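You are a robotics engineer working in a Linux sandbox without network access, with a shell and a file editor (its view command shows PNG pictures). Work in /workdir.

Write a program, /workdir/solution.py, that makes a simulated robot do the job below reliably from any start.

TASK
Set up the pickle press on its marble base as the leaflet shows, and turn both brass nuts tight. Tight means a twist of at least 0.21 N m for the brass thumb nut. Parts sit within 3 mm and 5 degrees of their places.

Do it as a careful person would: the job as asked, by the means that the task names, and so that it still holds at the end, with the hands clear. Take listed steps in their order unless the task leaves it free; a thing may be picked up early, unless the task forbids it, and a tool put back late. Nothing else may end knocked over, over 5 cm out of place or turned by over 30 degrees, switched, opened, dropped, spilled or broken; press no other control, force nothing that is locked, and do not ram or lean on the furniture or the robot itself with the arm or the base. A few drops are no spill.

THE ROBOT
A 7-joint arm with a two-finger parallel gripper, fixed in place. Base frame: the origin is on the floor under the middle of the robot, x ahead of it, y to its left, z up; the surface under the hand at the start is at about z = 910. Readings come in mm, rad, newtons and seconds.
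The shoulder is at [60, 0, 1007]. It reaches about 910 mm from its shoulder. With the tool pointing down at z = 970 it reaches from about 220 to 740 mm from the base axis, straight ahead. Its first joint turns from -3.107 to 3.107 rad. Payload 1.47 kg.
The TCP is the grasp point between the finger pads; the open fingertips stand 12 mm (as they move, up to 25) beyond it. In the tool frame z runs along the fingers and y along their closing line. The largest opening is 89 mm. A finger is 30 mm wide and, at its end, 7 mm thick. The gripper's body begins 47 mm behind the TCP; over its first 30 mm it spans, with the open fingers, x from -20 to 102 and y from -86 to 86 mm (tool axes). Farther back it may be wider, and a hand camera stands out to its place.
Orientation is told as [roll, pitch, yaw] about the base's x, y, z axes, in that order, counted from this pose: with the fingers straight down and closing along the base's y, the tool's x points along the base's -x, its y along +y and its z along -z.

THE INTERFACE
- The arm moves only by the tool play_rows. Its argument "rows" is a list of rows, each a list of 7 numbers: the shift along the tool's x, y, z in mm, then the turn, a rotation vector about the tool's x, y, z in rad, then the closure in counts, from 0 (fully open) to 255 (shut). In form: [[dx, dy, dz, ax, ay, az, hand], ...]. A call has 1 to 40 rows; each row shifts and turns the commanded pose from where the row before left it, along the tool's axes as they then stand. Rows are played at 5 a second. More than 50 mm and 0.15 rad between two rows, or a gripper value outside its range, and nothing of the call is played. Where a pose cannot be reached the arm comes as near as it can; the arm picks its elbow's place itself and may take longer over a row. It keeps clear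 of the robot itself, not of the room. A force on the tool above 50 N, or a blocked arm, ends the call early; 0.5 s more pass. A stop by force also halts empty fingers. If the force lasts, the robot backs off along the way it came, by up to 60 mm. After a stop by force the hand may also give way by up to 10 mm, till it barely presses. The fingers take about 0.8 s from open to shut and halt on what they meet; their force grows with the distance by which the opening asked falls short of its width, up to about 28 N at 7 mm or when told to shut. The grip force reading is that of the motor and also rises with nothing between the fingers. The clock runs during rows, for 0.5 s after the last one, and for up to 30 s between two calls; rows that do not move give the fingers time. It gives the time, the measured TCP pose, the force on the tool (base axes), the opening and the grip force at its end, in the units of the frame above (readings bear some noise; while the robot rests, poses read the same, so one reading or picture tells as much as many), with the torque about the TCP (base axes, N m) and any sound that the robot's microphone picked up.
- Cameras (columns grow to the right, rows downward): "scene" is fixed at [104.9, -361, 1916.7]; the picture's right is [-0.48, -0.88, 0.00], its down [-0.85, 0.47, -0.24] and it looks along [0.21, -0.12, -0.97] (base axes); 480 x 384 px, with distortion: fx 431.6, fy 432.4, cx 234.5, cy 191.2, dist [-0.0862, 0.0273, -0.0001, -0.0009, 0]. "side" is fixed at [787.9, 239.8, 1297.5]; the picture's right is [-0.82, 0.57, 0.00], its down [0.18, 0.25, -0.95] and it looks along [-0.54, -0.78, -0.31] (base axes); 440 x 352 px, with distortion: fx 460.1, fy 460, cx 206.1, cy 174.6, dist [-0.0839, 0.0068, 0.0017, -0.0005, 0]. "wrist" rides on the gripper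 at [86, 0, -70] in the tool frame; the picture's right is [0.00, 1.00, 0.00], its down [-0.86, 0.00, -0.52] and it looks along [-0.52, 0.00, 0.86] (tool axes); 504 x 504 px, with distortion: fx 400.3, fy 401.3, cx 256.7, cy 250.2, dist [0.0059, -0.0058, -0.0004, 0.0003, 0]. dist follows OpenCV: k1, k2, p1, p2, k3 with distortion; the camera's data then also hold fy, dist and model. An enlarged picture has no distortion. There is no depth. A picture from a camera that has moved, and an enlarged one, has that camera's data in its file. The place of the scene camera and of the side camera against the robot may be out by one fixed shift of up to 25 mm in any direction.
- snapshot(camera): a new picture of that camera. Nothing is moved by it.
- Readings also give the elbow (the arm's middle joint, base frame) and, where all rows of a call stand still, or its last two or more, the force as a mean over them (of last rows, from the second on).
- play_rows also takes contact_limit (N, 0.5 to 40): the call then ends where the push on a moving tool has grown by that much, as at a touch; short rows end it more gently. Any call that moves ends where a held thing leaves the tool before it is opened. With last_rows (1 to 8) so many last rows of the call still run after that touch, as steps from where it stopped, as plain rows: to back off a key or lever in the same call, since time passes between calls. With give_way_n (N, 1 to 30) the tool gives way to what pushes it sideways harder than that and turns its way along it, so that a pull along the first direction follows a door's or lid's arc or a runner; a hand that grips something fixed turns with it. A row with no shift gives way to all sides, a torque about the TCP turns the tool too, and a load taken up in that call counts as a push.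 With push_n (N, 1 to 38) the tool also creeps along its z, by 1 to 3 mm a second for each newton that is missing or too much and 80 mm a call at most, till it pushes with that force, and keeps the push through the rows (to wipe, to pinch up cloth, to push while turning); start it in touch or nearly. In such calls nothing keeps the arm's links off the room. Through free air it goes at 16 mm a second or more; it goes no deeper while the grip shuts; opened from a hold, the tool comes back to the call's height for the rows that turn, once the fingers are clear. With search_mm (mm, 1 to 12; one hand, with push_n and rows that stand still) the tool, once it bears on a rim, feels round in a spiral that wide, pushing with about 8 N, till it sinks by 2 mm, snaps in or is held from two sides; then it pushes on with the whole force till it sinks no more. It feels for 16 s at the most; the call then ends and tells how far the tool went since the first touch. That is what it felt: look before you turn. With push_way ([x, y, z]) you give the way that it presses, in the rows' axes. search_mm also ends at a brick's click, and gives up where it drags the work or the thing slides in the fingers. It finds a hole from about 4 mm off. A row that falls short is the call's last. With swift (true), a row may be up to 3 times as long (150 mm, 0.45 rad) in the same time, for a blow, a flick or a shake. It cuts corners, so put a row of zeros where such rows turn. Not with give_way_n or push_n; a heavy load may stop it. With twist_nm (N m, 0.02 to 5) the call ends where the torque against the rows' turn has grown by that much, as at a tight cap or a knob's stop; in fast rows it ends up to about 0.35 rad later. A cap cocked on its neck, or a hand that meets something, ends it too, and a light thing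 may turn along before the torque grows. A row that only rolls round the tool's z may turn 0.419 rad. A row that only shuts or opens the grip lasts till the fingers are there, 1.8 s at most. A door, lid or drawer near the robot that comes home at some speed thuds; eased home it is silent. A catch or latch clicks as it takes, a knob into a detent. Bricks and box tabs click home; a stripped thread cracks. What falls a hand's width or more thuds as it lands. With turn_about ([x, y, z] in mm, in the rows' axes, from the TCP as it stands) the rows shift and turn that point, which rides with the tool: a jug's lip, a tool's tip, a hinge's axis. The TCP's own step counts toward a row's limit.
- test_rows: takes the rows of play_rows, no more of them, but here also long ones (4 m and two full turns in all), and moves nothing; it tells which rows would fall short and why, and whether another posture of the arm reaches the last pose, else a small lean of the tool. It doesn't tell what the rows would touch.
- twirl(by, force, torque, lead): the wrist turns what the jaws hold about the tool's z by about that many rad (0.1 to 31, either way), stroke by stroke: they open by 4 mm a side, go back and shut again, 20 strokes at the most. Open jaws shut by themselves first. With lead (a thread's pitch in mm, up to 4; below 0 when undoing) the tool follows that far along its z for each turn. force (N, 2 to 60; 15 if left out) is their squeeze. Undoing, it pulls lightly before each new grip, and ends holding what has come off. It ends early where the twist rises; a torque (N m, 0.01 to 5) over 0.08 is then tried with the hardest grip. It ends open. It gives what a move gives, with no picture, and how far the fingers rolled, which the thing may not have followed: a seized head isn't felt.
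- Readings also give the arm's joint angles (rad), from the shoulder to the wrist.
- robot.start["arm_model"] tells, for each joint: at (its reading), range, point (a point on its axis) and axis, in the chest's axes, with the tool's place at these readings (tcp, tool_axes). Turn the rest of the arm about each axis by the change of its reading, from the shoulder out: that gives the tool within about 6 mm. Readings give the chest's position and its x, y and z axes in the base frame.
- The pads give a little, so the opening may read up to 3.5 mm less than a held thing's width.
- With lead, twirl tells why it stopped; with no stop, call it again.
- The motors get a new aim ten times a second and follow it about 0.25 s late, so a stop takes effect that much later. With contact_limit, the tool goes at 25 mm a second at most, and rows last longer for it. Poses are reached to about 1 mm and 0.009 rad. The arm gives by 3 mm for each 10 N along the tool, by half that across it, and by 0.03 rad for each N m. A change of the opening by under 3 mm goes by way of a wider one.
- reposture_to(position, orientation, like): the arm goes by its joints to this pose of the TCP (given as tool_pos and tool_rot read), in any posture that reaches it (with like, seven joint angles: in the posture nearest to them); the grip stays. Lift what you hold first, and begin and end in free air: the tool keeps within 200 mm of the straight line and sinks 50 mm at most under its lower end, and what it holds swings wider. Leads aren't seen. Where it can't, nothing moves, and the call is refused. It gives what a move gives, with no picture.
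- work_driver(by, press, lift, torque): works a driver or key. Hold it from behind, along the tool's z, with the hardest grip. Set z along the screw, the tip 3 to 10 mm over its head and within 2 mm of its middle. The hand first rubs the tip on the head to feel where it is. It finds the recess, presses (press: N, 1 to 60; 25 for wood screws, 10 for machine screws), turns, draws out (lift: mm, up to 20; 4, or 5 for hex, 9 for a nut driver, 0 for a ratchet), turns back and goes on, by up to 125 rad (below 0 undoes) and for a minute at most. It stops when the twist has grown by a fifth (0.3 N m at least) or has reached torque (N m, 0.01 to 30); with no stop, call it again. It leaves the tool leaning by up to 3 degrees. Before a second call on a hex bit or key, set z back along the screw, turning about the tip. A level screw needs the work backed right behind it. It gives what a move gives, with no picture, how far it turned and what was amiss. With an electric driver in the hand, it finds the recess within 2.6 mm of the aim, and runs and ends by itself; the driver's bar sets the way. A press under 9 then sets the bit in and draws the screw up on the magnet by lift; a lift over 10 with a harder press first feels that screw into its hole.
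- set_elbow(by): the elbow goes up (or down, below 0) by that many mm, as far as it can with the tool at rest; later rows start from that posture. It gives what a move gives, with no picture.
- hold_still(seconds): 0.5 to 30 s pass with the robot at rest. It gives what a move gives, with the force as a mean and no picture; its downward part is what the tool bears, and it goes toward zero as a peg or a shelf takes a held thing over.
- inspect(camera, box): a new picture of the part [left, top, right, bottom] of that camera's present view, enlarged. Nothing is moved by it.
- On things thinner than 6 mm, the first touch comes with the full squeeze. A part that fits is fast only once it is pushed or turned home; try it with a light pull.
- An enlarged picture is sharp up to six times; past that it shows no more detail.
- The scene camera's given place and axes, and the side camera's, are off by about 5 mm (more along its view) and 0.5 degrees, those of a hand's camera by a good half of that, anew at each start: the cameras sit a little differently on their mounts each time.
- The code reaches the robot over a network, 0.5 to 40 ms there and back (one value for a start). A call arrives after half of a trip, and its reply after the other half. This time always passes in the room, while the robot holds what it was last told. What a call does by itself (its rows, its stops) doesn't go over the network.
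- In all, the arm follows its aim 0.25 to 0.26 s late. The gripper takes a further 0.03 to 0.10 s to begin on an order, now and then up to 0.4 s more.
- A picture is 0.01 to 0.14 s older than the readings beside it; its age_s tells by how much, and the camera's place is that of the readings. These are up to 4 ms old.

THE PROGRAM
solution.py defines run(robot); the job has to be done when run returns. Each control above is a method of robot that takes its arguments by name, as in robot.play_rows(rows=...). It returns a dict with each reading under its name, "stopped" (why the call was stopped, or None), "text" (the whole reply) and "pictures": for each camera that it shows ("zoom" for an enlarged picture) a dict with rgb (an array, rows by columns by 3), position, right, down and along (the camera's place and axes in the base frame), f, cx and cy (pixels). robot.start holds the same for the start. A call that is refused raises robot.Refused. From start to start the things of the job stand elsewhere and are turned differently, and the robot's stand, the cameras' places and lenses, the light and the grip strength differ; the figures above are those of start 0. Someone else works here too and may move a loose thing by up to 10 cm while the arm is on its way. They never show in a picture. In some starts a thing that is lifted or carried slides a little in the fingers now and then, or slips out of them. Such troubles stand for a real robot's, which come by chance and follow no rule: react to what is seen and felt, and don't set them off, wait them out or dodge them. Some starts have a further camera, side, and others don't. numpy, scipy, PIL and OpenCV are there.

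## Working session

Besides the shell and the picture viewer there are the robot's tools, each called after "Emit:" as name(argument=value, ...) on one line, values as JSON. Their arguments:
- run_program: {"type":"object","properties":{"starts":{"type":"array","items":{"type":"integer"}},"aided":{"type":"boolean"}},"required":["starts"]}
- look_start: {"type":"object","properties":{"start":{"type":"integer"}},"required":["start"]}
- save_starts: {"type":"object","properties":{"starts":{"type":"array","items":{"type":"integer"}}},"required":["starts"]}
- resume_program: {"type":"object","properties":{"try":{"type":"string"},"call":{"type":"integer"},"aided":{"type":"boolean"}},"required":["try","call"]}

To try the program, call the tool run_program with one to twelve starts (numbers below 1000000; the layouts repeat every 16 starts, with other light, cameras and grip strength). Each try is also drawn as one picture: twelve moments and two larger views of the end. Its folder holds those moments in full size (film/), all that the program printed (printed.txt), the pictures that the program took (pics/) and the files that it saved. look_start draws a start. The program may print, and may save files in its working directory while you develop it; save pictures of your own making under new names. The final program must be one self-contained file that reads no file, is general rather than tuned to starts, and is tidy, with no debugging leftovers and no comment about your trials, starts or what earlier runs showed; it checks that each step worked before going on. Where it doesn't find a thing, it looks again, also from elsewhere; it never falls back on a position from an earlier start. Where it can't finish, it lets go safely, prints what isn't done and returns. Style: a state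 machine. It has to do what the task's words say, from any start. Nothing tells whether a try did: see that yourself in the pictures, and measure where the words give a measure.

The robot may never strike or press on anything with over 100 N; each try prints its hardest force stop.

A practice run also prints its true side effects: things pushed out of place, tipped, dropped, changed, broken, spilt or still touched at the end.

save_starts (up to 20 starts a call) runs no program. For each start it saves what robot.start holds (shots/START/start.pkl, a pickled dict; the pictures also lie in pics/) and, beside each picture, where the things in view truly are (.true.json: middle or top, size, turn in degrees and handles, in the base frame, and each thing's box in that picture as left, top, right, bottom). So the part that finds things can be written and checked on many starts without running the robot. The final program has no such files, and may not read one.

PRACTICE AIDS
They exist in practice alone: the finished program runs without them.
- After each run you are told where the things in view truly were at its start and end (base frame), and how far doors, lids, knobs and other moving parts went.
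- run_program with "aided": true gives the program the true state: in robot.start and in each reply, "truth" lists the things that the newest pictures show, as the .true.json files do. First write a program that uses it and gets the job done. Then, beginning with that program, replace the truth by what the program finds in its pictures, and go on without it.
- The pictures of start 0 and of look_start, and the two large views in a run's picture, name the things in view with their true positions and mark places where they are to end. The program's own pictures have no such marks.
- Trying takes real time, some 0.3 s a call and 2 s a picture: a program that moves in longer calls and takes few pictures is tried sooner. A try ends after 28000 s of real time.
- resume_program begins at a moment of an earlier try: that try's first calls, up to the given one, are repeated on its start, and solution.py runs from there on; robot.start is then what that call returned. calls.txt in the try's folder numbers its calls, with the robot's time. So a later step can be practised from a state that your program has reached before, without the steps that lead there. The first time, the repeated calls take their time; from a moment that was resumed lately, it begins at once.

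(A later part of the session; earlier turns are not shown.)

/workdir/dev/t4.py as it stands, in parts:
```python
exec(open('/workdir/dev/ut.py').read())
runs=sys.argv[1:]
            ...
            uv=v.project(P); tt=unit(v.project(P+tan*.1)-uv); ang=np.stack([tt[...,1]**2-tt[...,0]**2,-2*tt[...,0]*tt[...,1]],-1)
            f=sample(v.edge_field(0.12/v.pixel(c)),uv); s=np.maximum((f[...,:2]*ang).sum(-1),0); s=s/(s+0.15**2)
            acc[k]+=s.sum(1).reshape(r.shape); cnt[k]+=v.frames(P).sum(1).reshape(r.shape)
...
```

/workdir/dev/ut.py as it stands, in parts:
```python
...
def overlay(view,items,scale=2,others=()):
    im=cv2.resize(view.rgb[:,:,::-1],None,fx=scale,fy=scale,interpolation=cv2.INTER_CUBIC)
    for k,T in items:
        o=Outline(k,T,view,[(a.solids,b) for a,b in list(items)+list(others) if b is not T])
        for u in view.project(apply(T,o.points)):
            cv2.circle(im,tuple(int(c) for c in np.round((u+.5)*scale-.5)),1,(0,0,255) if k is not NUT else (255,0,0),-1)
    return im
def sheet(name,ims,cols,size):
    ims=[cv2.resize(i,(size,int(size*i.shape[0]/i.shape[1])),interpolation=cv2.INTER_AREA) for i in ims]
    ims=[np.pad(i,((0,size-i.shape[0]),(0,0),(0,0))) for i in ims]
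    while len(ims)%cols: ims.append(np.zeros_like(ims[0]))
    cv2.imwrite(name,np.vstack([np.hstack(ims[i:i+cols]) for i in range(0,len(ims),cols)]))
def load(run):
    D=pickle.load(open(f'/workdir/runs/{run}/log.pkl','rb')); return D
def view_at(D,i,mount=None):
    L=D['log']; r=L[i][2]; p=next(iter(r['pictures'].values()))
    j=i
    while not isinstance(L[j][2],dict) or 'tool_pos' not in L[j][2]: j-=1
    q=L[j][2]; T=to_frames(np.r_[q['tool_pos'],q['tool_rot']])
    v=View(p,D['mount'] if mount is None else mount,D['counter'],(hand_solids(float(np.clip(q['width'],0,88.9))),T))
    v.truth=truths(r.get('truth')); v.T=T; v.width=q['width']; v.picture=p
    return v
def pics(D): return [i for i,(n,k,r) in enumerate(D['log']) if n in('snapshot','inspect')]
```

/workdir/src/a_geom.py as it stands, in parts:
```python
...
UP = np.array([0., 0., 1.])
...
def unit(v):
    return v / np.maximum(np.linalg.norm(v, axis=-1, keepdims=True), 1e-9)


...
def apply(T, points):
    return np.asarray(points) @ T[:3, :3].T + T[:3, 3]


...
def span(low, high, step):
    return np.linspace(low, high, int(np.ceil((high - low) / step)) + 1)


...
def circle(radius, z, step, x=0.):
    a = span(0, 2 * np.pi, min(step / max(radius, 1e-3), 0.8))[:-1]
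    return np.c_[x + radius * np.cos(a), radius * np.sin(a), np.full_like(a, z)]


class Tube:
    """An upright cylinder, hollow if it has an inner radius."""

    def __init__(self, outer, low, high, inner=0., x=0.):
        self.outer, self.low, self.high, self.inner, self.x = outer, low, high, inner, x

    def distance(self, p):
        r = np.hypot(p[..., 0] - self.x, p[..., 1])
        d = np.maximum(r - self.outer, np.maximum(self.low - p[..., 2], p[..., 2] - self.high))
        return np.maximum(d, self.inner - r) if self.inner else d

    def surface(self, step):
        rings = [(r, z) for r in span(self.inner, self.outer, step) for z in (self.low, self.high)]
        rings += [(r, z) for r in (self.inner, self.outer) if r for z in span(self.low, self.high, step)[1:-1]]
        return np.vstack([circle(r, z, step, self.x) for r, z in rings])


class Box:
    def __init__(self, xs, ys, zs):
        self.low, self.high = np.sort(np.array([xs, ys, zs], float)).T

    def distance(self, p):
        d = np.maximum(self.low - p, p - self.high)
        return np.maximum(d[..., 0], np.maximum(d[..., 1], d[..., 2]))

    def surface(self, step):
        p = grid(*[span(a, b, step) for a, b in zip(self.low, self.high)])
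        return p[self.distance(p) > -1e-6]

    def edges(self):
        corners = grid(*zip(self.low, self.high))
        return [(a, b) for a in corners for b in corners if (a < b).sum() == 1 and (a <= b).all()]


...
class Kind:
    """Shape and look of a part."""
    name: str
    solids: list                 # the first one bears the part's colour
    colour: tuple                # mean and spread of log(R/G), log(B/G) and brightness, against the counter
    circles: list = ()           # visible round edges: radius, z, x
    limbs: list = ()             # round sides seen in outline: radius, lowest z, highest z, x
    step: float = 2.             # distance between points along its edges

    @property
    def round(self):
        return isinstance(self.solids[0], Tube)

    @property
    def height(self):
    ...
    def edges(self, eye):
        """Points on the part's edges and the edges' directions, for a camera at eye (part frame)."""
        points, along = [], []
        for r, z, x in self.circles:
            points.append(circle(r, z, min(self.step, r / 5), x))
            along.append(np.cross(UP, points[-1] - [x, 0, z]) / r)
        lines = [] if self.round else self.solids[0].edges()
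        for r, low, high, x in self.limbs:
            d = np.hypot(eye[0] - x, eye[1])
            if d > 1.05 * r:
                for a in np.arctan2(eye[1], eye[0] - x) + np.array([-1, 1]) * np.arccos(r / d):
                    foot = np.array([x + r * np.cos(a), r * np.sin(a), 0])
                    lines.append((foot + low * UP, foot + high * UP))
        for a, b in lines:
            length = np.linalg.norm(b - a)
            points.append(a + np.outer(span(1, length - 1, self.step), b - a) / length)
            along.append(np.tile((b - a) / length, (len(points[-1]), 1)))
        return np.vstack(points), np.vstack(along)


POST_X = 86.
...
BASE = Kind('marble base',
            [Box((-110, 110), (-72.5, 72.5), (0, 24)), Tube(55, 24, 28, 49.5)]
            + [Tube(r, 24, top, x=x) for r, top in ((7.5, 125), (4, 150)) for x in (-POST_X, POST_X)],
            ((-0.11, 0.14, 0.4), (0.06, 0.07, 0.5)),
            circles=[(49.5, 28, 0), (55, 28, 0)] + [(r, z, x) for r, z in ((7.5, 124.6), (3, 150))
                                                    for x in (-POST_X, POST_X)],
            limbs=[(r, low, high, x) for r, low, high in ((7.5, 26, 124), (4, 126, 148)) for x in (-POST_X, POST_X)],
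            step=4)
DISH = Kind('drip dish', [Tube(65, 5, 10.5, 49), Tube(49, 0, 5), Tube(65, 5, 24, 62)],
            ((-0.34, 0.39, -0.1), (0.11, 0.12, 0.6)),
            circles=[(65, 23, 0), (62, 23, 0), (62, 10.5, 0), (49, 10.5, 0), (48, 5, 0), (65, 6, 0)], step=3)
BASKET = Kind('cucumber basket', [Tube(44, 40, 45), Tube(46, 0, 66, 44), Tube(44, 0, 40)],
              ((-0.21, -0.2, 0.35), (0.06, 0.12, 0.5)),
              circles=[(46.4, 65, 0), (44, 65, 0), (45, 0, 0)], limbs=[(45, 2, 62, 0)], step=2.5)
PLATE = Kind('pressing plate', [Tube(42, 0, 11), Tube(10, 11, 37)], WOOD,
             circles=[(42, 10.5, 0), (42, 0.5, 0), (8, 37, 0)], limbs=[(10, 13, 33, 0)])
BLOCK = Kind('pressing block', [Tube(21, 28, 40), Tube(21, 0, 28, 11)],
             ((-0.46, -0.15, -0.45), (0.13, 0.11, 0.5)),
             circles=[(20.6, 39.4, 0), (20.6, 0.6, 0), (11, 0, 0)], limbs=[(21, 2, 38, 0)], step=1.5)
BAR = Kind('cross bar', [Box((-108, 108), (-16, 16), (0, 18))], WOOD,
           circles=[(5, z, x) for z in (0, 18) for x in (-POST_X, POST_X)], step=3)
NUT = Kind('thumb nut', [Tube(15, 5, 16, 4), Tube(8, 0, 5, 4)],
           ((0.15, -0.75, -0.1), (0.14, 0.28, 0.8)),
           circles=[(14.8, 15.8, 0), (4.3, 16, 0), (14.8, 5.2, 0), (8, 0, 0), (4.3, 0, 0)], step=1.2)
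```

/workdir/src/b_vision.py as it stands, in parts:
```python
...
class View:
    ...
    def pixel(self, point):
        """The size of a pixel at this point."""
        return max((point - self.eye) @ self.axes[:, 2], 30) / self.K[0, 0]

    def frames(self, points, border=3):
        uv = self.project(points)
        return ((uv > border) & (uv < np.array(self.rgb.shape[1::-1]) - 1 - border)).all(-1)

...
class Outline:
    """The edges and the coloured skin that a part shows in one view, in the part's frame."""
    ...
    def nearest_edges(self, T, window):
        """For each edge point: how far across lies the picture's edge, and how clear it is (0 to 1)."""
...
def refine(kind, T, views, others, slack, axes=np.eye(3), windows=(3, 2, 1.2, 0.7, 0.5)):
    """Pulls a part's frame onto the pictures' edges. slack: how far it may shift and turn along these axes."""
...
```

View /workdir/o.png

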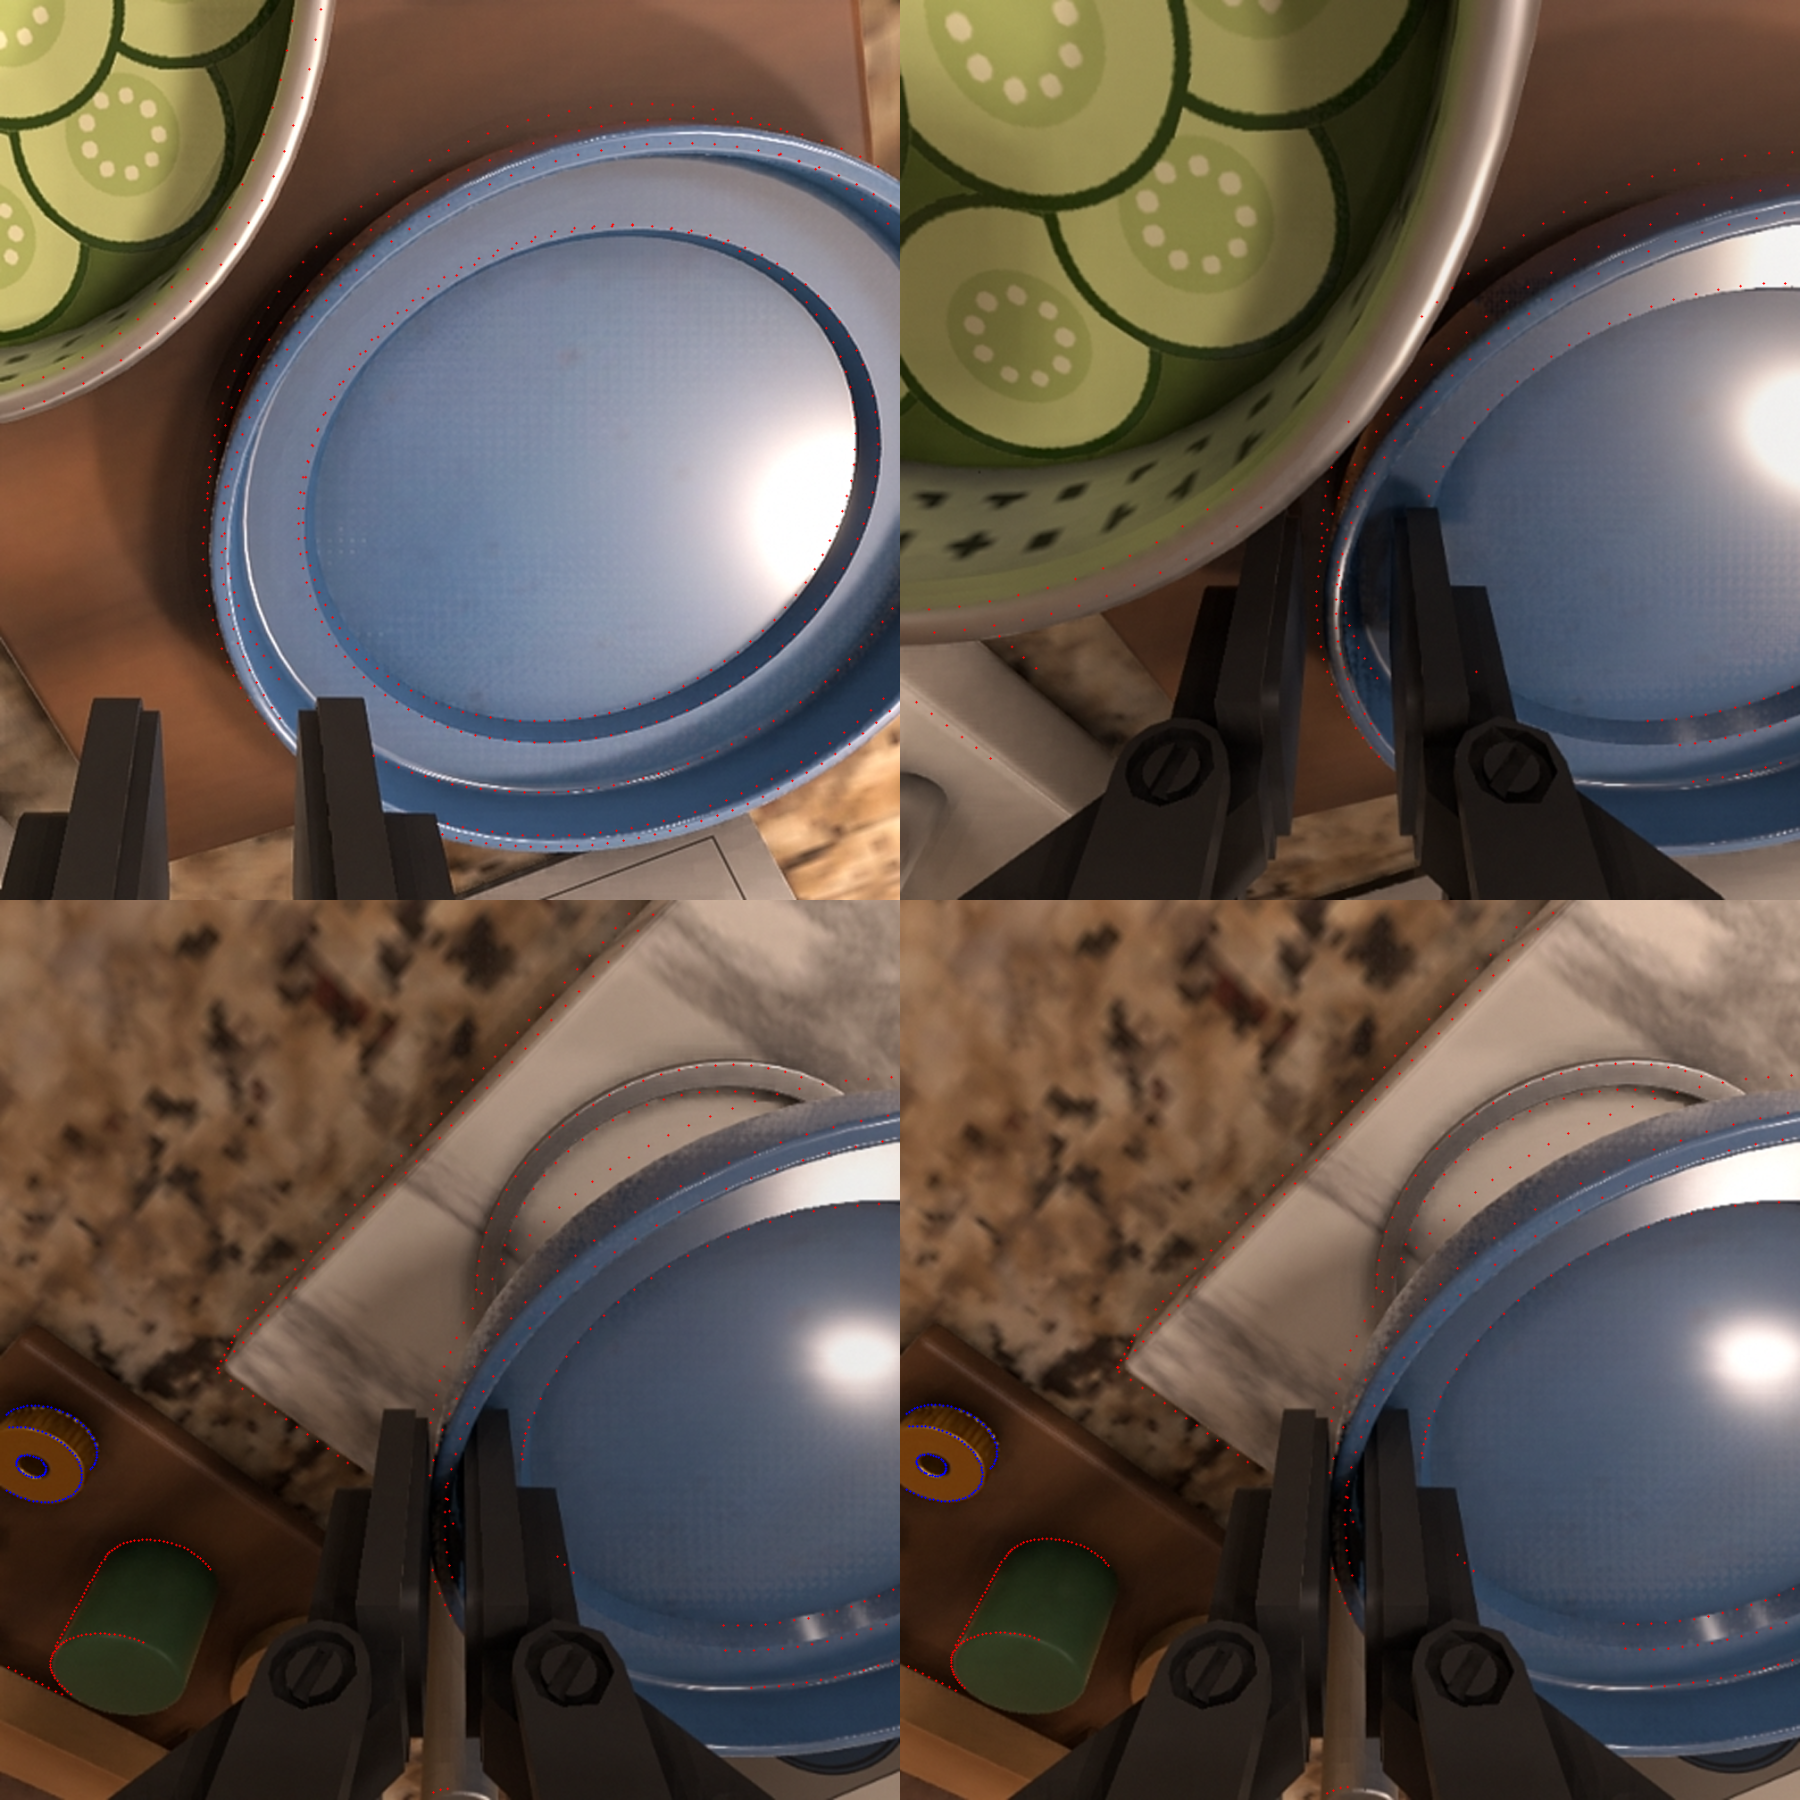

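```bash
cd /workdir && sed -i 's/f=sample(v.edge_field(0.12\/v.pixel(c)),uv);/f=sample(v.edge_field(0.12\/v.pixel(c)),uv.reshape(len(ZS[k]),-1,2)).reshape(len(uv),-1,3);/' dev/t4.py && time python dev/t4.py 019_start16 019_start18 019_start21 019_start28
```

```text
drip dish 52.86666666666667 [((65.0), 22.75, (1.0)), ((62.4), 22.75, (0.84)), ((63.0), 24.5, (0.84)), ((61.6), 23.75, (0.84)), ((60.0), 12.0, (0.74)), ((61.4), 10.0, (0.73)), ((62.4), 8.5, (0.73)), ((64.0), 8.25, (0.7))]
cucumber basket 62.6 [((44.2), 65.0, (1.0)), ((46.4), 63.75, (0.96)), ((41.6), 55.0, (0.74)), ((42.2), 44.25, (0.58)), ((44.0), 43.0, (0.58)), ((44.8), 42.25, (0.58)), ((43.0), 44.0, (0.58)), ((45.8), 40.5, (0.57))]
pressing plate 78.0 [((41.8), 11.0, (1.0)), ((44.4), 20.5, (0.92)), ((45.6), 21.75, (0.9)), ((45.8), 33.5, (0.56)), ((8.0), 37.25, (0.5)), ((37.6), 38.75, (0.4))]
pressing block 65.0 [((20.4), 39.5, (1.0)), ((20.6), 0.0, (0.66)), ((22.2), 28.75, (0.42))]
thumb nut 61.0 [((4.4), 16.25, (1.0)), ((14.2), 16.75, (0.88)), ((14.8), 6.75, (0.5)), ((0.2), 12.0, (0.46))]
marble base 86.58333333333333 [((61.6), 33.75, (1.0)), ((61.8), 26.75, (0.87)), ((48.0), 33.25, (0.82)), ((47.4), 29.0, (0.79)), ((61.8), 20.75, (0.72))]
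real	3m31.111s
user	3m7.606s
sys	0m28.733s
```

View /workdir/o.png

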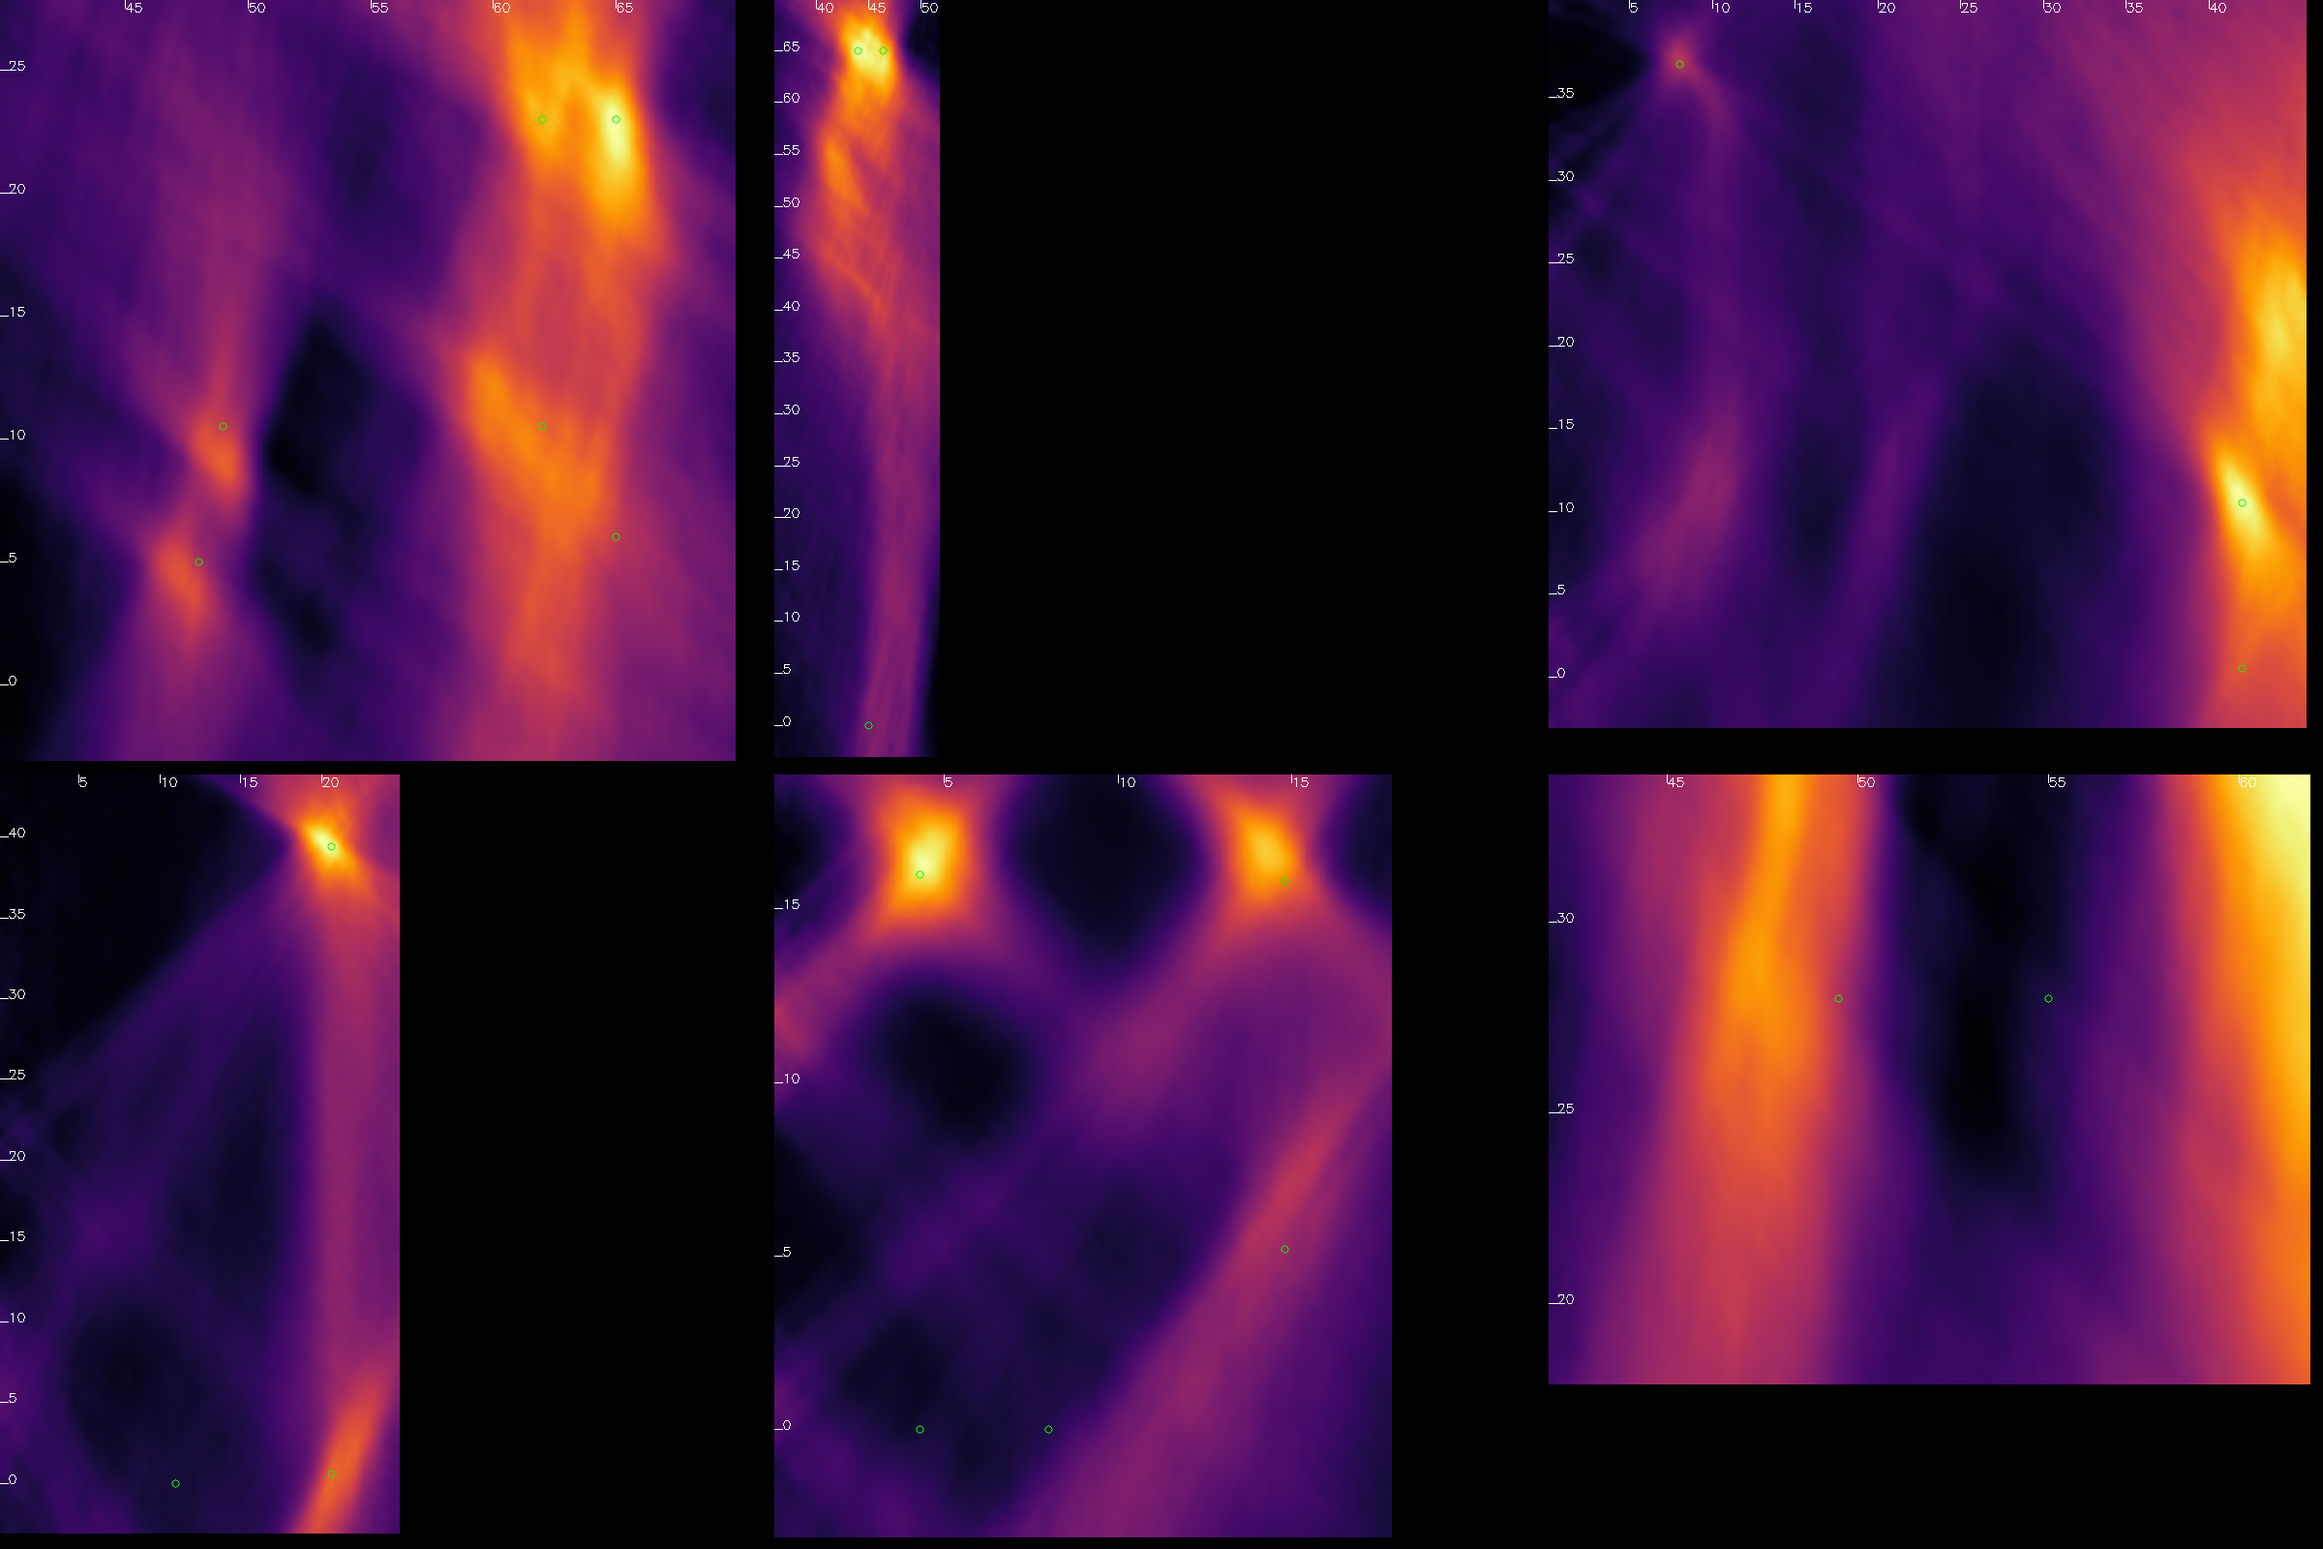

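```bash
cd /workdir && python - <<'E'
s=open('src/a_geom.py').read()
old=s[s.index('class Tube:'):s.index('class Box:')]
new='''class Tube:
    """An upright cylinder, hollow if it has an inner radius; its radii are less by taper at its foot."""

    def __init__(self, outer, low, high, inner=0., x=0., taper=0.):
        self.outer, self.low, self.high, self.inner, self.x = outer, low, high, inner, x
        self.slope = taper / (high - low)

    def distance(self, p):
        r = np.hypot(p[..., 0] - self.x, p[..., 1]) + self.slope * (self.high - p[..., 2])
        d = np.maximum(r - self.outer, np.maximum(self.low - p[..., 2], p[..., 2] - self.high))
        return np.maximum(d, self.inner - r) if self.inner else d

    def surface(self, step):
        rings = [(r, z) for r in span(self.inner, self.outer, step) for z in (self.low, self.high)]
        rings += [(r, z) for r in (self.inner, self.outer) if r for z in span(self.low, self.high, step)[1:-1]]
        return np.vstack([circle(max(r - self.slope * (self.high - z), 0), z, step, self.x) for r, z in rings])


'''
s=s.replace(old,new)
s=s.replace("limbs: list = ()             # round sides seen in outline: radius, lowest z, highest z, x","limbs: list = ()             # round sides seen in outline: radius and z at both ends, x")
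old=s[s.index("        for r, low, high, x in self.limbs:"):s.index("        for a, b in lines:")]
new='''        for r0, z0, r1, z1, x in self.limbs:
            grazing = (r0 + (r1 - r0) * (eye[2] - z0) / (z1 - z0)) / max(np.hypot(eye[0] - x, eye[1]), 1e-3)
            if grazing < 0.95:
                for a in np.arctan2(eye[1], eye[0] - x) + np.array([-1, 1]) * np.arccos(grazing):
                    lines.append([np.array([x + r * np.cos(a), r * np.sin(a), z]) for r, z in ((r0, z0), (r1, z1))])
'''
s=s.replace(old,new)
s=s.replace("limbs=[(r, low, high, x) for r, low, high in ((7.5, 26, 124), (4, 126, 148)) for x in (-POST_X, POST_X)],","limbs=[(*limb, x) for limb in ((7.5, 26, 7.5, 124), (4, 126, 4, 148)) for x in (-POST_X, POST_X)],")
s=s.replace("[Tube(65, 5, 10.5, 49), Tube(49, 0, 5), Tube(65, 5, 24, 62)]","[Tube(62.5, 5, 9, 49), Tube(49, 0, 4.5), Tube(65, 5, 24, 62.3, taper=2.5)]")
s=s.replace("circles=[(65, 23, 0), (62, 23, 0), (62, 10.5, 0), (49, 10.5, 0), (48, 5, 0), (65, 6, 0)]","circles=[(65, 22.8, 0), (62.3, 22.8, 0), (60, 11, 0), (49.2, 9, 0), (47.3, 4.5, 0), (62.5, 6, 0)]")
s=s.replace("[Tube(44, 40, 45), Tube(46, 0, 66, 44), Tube(44, 0, 40)]","[Tube(42, 40, 44), Tube(45, 0, 66, 43), Tube(43, 0, 40)]")
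s=s.replace("circles=[(46.4, 65, 0), (44, 65, 0), (45, 0, 0)], limbs=[(45, 2, 62, 0)]","circles=[(46.4, 64, 0), (43.5, 65, 0), (45, 0, 0), (43, 44, 0)], limbs=[(45, 2, 45, 62, 0)]")
s=s.replace("limbs=[(10, 13, 33, 0)]","limbs=[(10, 13, 10, 33, 0)]").replace("limbs=[(21, 2, 38, 0)]","limbs=[(21, 2, 21, 38, 0)]")
open('src/a_geom.py','w').write(s)
E
cat > /tmp/a.py <<'E'
exec(open('/workdir/dev/ut.py').read())
D=load('019_start28'); L=D['log']
P=[i for i in pics(D)]
print(P)
ims=[]
for i in P[8:]:
    v=view_at(D,i)
    if L[i][0]!='inspect' and np.array_equal(v.T,view_at(D,P[P.index(i)-1]).T): continue
    it=[(k,T) for k,T,t in v.truth]
    ims.append(cv2.putText(overlay(v,it,1),str(i),(5,25),0,1,(255,255,255),2))
print(len(ims))
sheet('/workdir/o.png',ims[5:25],5,400)
E
python /tmp/a.py
```

```text
[3, 7, 10, 13, 16, 19, 22, 25, 29, 33, 38, 39, 44, 47, 48, 52, 56, 61, 62, 67, 70, 71, 75, 79, 84, 85, 90, 93, 94, 98, 102, 107, 108, 113, 116, 117, 121, 125, 130, 131, 137, 140, 141, 145, 149, 154, 155, 160, 167, 168, 172, 176, 181, 182, 187, 193, 194]
35
```

View /workdir/o.png

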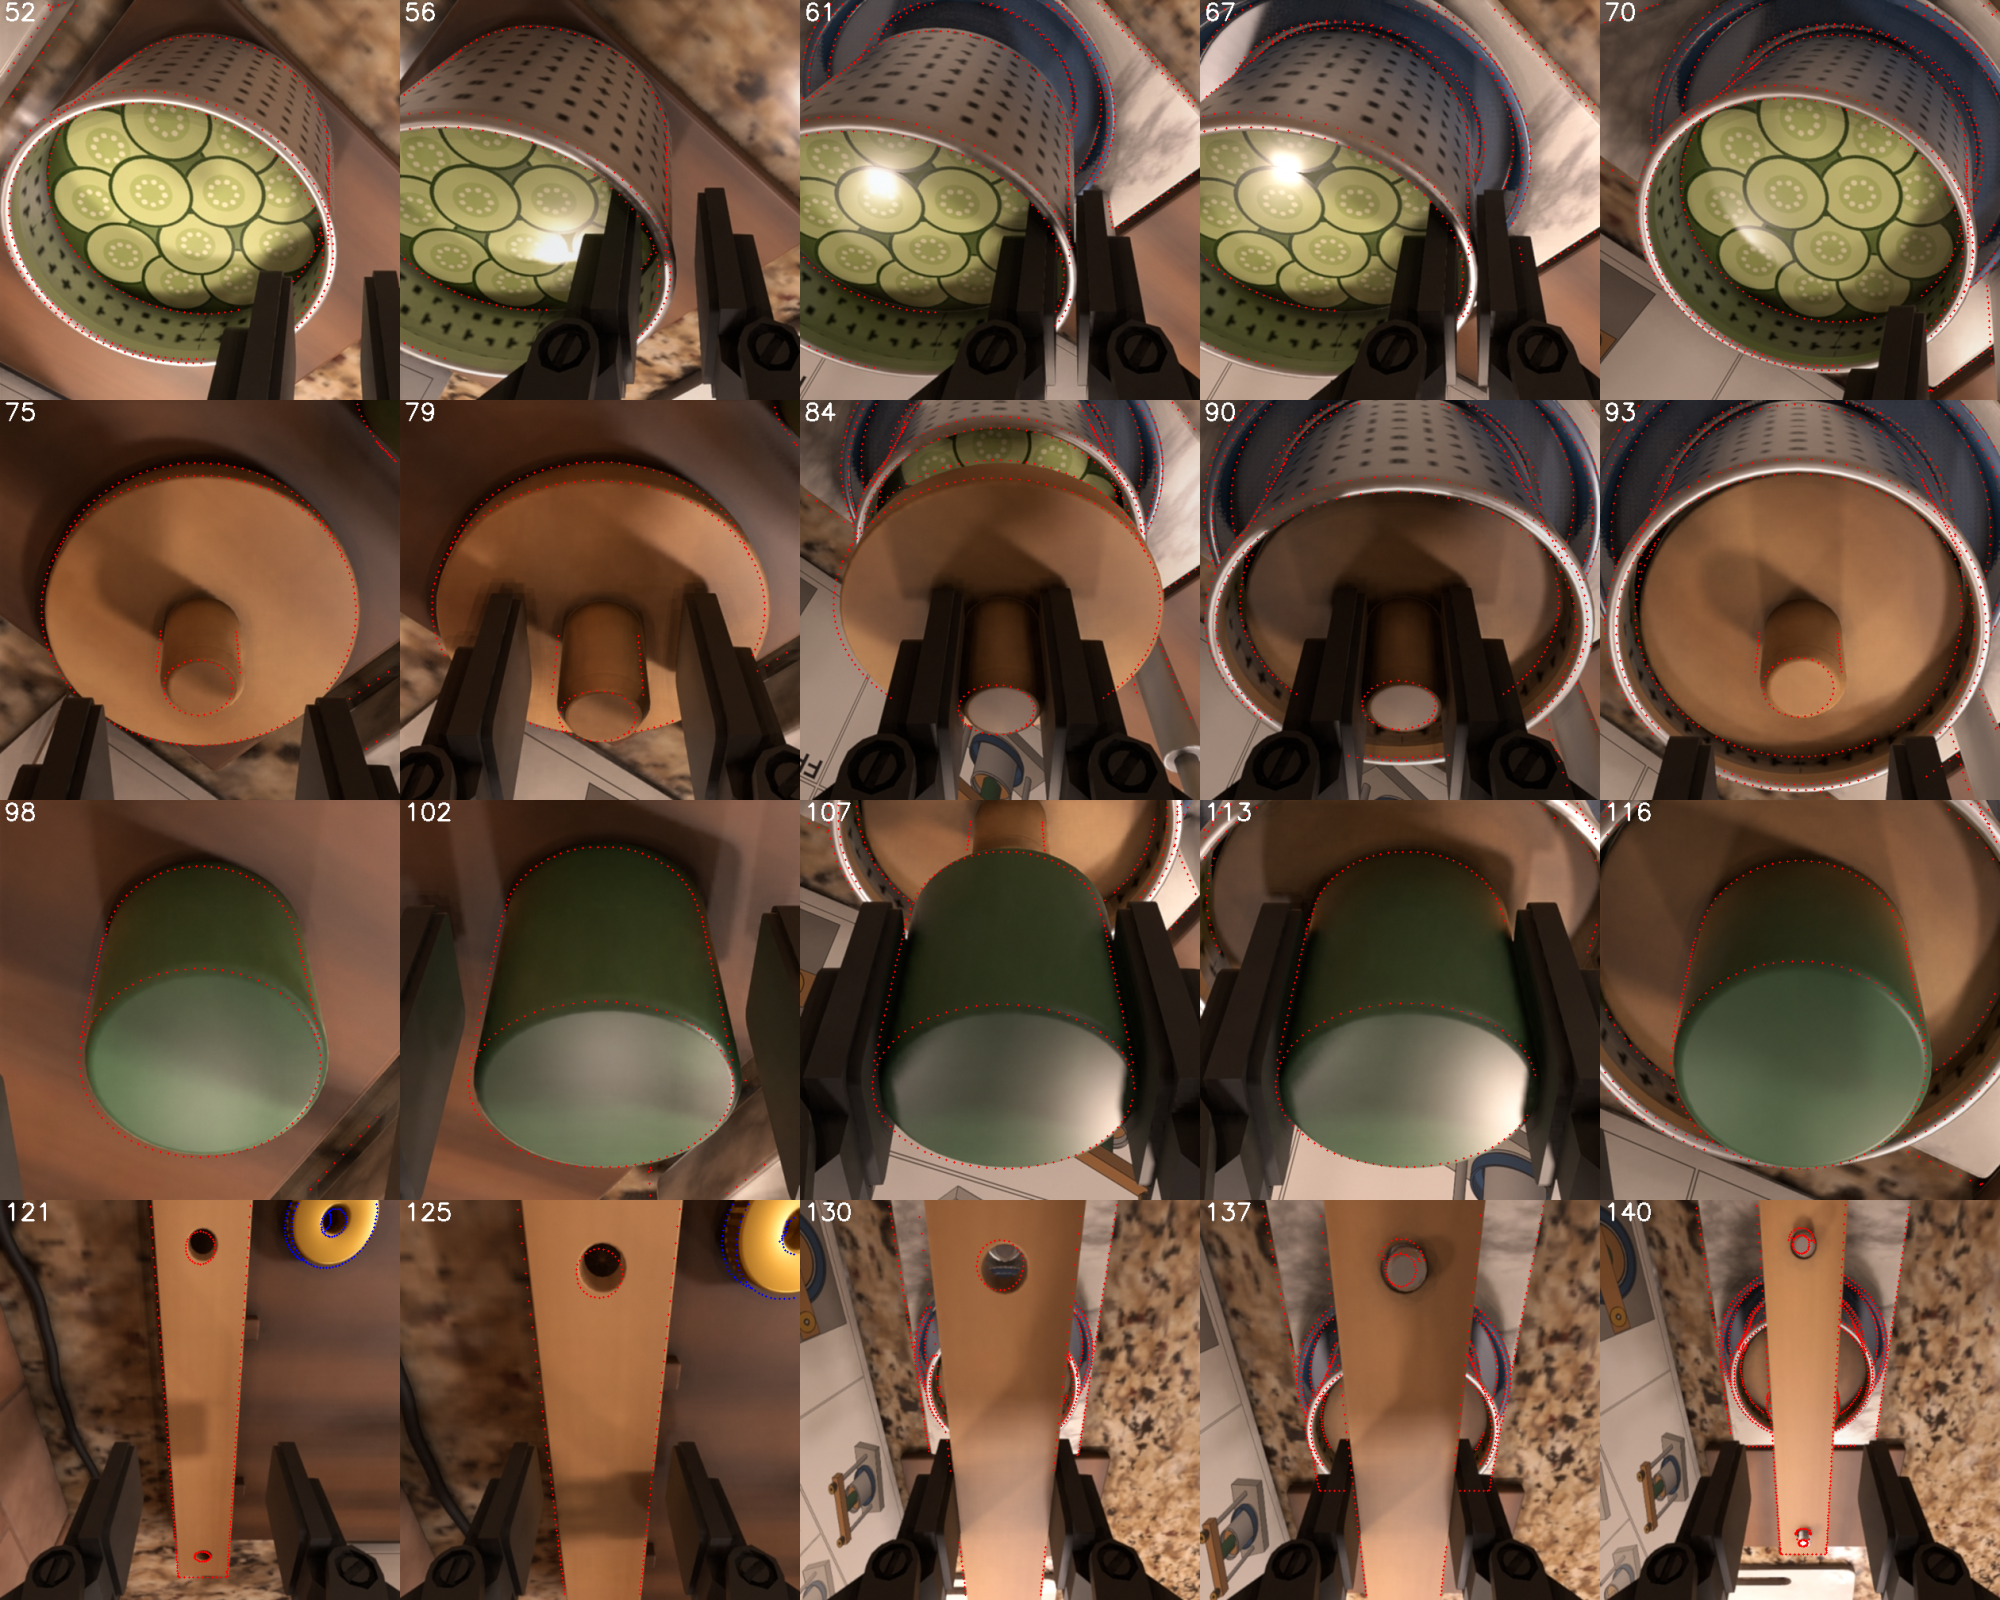

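```bash
cd /workdir && cat > dev/t5.py <<'E'
# bundle adjustment of the models' circles, limbs and box edges
exec(open('/workdir/dev/ut.py').read())
runs=sys.argv[1:]
K=[DISH,BASKET,PLATE,BLOCK,NUT,BAR,BASE]
def groups(k):
    g=sorted({(r,z) for r,z,x in k.circles}); l=sorted({l[:4] for l in k.limbs}); return g,l
def jac(k,P,A):
    g,l=groups(k); n=2*len(g)+2*len(l)+(0 if k.round else 4); J=np.zeros((len(P),3,n)); lab=np.full(len(P),-1)
    for r,z,x in k.circles:
        d=(P-[x,0,0])*[1,1,0]; m=(abs(np.linalg.norm(d,axis=1)-r)<1e-6)&(abs(P[:,2]-z)<1e-6); j=g.index((r,z))
        J[m,:,2*j]=unit(d[m]); J[m,2,2*j+1]=1; lab[m]=j
    for r0,z0,r1,z1,x in k.limbs:
        d=(P-[x,0,0])*[1,1,0]; s=(P[:,2]-z0)/(z1-z0); m=(abs(np.linalg.norm(d,axis=1)-r0-s*(r1-r0))<1e-4)&(s>0)&(s<1)&(abs(A[:,2])>.9); j=len(g)+l.index((r0,z0,r1,z1))
        J[m,:,2*j]=unit(d[m])*(1-s[m,None]); J[m,:,2*j+1]=unit(d[m])*s[m,None]; lab[m]=j
    if not k.round:
        m=lab<0; b=k.solids[0]
        for a in (0,1): J[m,a,n-4+a]=np.sign(P[m,a])*(abs(abs(P[m,a])-b.high[a])<1e-6)
        J[m,2,n-2]=abs(P[m,2]-b.low[2])<1e-6; J[m,2,n-1]=abs(P[m,2]-b.high[2])<1e-6
        lab[m]=len(g)+len(l)+np.where(abs(P[m,2]-b.high[2])<1e-6,0,1)
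    return J,lab
obs={k:[] for k in K}
for run in runs:
    D=load(run)
    for i in pics(D):
        v=view_at(D,i)
        for k,T,t in v.truth:
            c=apply(T,UP*k.height/2)
            if t['tilt']>0 or not v.frames(c,10) or v.pixel(c)>(0.8 if k in (BASE,DISH,BASKET,BAR) else 0.4): continue
            oth=[(a.solids,b) for a,b,_ in v.truth if b is not T]
            f=refine(k,T,[v],oth,[.5,.5,.3,.002,.002,.005],windows=(1,.7,.5))
            o=Outline(k,f.T,v,oth)
            if len(o.points)<40: continue
            pts,ac,found,clear=o.nearest_edges(f.T,0.7)
            Jm,lab=jac(k,o.points,o.along); Jm=np.einsum('pa,pan->pn',ac@f.T[:3,:3],Jm)
            obs[k].append((np.c_[ac,np.cross(pts-c,ac)],Jm,found,clear,lab,f.T[:3,3]-T[:3,3],np.hypot(.15,.6*o.pixel),f.edges))
for k in K:
    g,l=groups(k); n=obs[k][0][1].shape[1]; m=np.zeros(n); ps=[np.zeros(6)]*len(obs[k]); pr=1/np.square([.4,.4,.3,.003,.003,.005])
    for it in range(12):
        H=np.eye(n)/4; b=np.zeros(n); res=[]
        for q,(Jp,Jm,f,cl,lab,d,no,e) in enumerate(obs[k]):
            r=f-Jp@ps[q]-Jm@m; w=.1*cl/no**2/(1+(r/(no*1.3))**2); res.append(r)
            A=np.linalg.inv((Jp.T*w)@Jp+np.diag(pr)); B=(Jp.T*w)@Jm; bp=(Jp.T*w)@f-pr*np.r_[d,0,0,0]
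            H+=(Jm.T*w)@Jm-B.T@A@B; b+=(Jm.T*w)@f-B.T@A@bp; ps[q]=A@(bp-B@m)
        m=np.linalg.solve(H,b)
    lab=np.concatenate([o[4] for o in obs[k]]); hit=np.concatenate([o[3]/(1+(r/(2.5*o[6]))**4) for o,r in zip(obs[k],res)])
    off=np.array([o[5]+p[:3] for o,p in zip(obs[k],ps)])
    print(k.name,len(obs[k]),'edges',np.percentile([o[7] for o in obs[k]],[5,50]),'offset',off.mean(0),off.std(0))
    for j,c in enumerate(g+l):
        s=lab==j; new=np.add(c,m[2*j:2*j+2]) if j<len(g) else np.array([c[0]+m[2*j],c[2]+m[2*j+1]])
        if s.any(): print('   ',c,'->',new,'n',s.sum(),'hit',round(hit[s].mean(),2))
    if not k.round: print('    box',m[-4:],[(int((lab==j).sum()),round(float(hit[lab==j].mean()),2)) for j in (len(g+l),len(g+l)+1)])
E
time python dev/t5.py 019_start16 019_start18 019_start21 019_start28
```

```text
drip dish 113 edges [0.61 0.81] offset [0.03 0.19 0.  ] [0.38 0.52 0.09]
    (47.3, 4.5) -> [47.15  4.65] n 3983 hit 0.82
    (49.2, 9) -> [49.03  9.2 ] n 4398 hit 0.86
    (60, 11) -> [59.91 11.19] n 5132 hit 0.73
    (62.3, 22.8) -> [61.87 23.42] n 6295 hit 0.81
    (62.5, 6) -> [62.19  4.76] n 1480 hit 0.7
    (65, 22.8) -> [64.82 23.23] n 6522 hit 0.89
cucumber basket 103 edges [0.67 0.78] offset [-0.1   0.09  0.  ] [0.29 0.3  0.15]
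    (43, 44) -> [43.32 43.79] n 1290 hit 0.74
    (43.5, 65) -> [43.51 65.25] n 6061 hit 0.83
    (45, 0) -> [45.18  0.91] n 2844 hit 0.78
    (46.4, 64) -> [46.38 64.26] n 6522 hit 0.81
    (45, 2, 45, 62) -> [45.2  45.08] n 3844 hit 0.77
pressing plate 29 edges [0.6  0.91] offset [-0.16  0.19  0.  ] [0.4  0.58 0.2 ]
    (8, 37) -> [ 7.98 37.24] n 768 hit 0.87
    (42, 0.5) -> [42.01  1.74] n 819 hit 0.98
    (42, 10.5) -> [41.88 10.69] n 2324 hit 0.89
    (10, 13, 10, 33) -> [9.95 9.97] n 336 hit 0.87
pressing block 27 edges [0.64 0.86] offset [ 0.02  0.12 -0.  ] [0.41 0.48 0.18]
    (20.6, 0.6) -> [20.83  0.29] n 1005 hit 0.81
    (20.6, 39.4) -> [20.67 39.29] n 2069 hit 0.8
    (21, 2, 21, 38) -> [20.99 20.93] n 979 hit 0.85
thumb nut 59 edges [0.56 0.82] offset [-0.15  0.16  0.  ] [0.43 0.46 0.21]
    (4.3, 0) -> [ 4.68 -0.34] n 35 hit 0.66
    (4.3, 16) -> [ 4.54 16.23] n 1813 hit 0.77
    (14.8, 5.2) -> [14.73  6.12] n 2087 hit 0.89
    (14.8, 15.8) -> [14.65 16.22] n 4138 hit 0.86
cross bar 45 edges [0.57 0.96] offset [-0.09  0.28  0.  ] [0.43 0.51 0.12]
    (5, 18) -> [ 4.95 17.78] n 1191 hit 0.96
    box [-0.26 -0.1   0.34 -0.06] [(4524, 0.91), (1056, 0.92)]
marble base 108 edges [0.54 0.67] offset [0.03 0.08 0.  ] [0.38 0.36 0.09]
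    (3, 150) -> [  3.08 150.36] n 1639 hit 0.85
    (7.5, 124.6) -> [  7.41 124.84] n 881 hit 0.85
    (49.5, 28) -> [49.36 27.7 ] n 915 hit 0.6
    (55, 28) -> [55.28 28.13] n 745 hit 0.63
    (4, 126, 4, 148) -> [3.91 3.99] n 428 hit 0.87
    (7.5, 26, 7.5, 124) -> [7.41 7.45] n 2723 hit 0.82
    box [-0.18 -0.02  2.08 -0.57] [(7974, 0.66), (2503, 0.74)]
real	1m44.590s
user	1m42.173s
sys	0m1.541s
```

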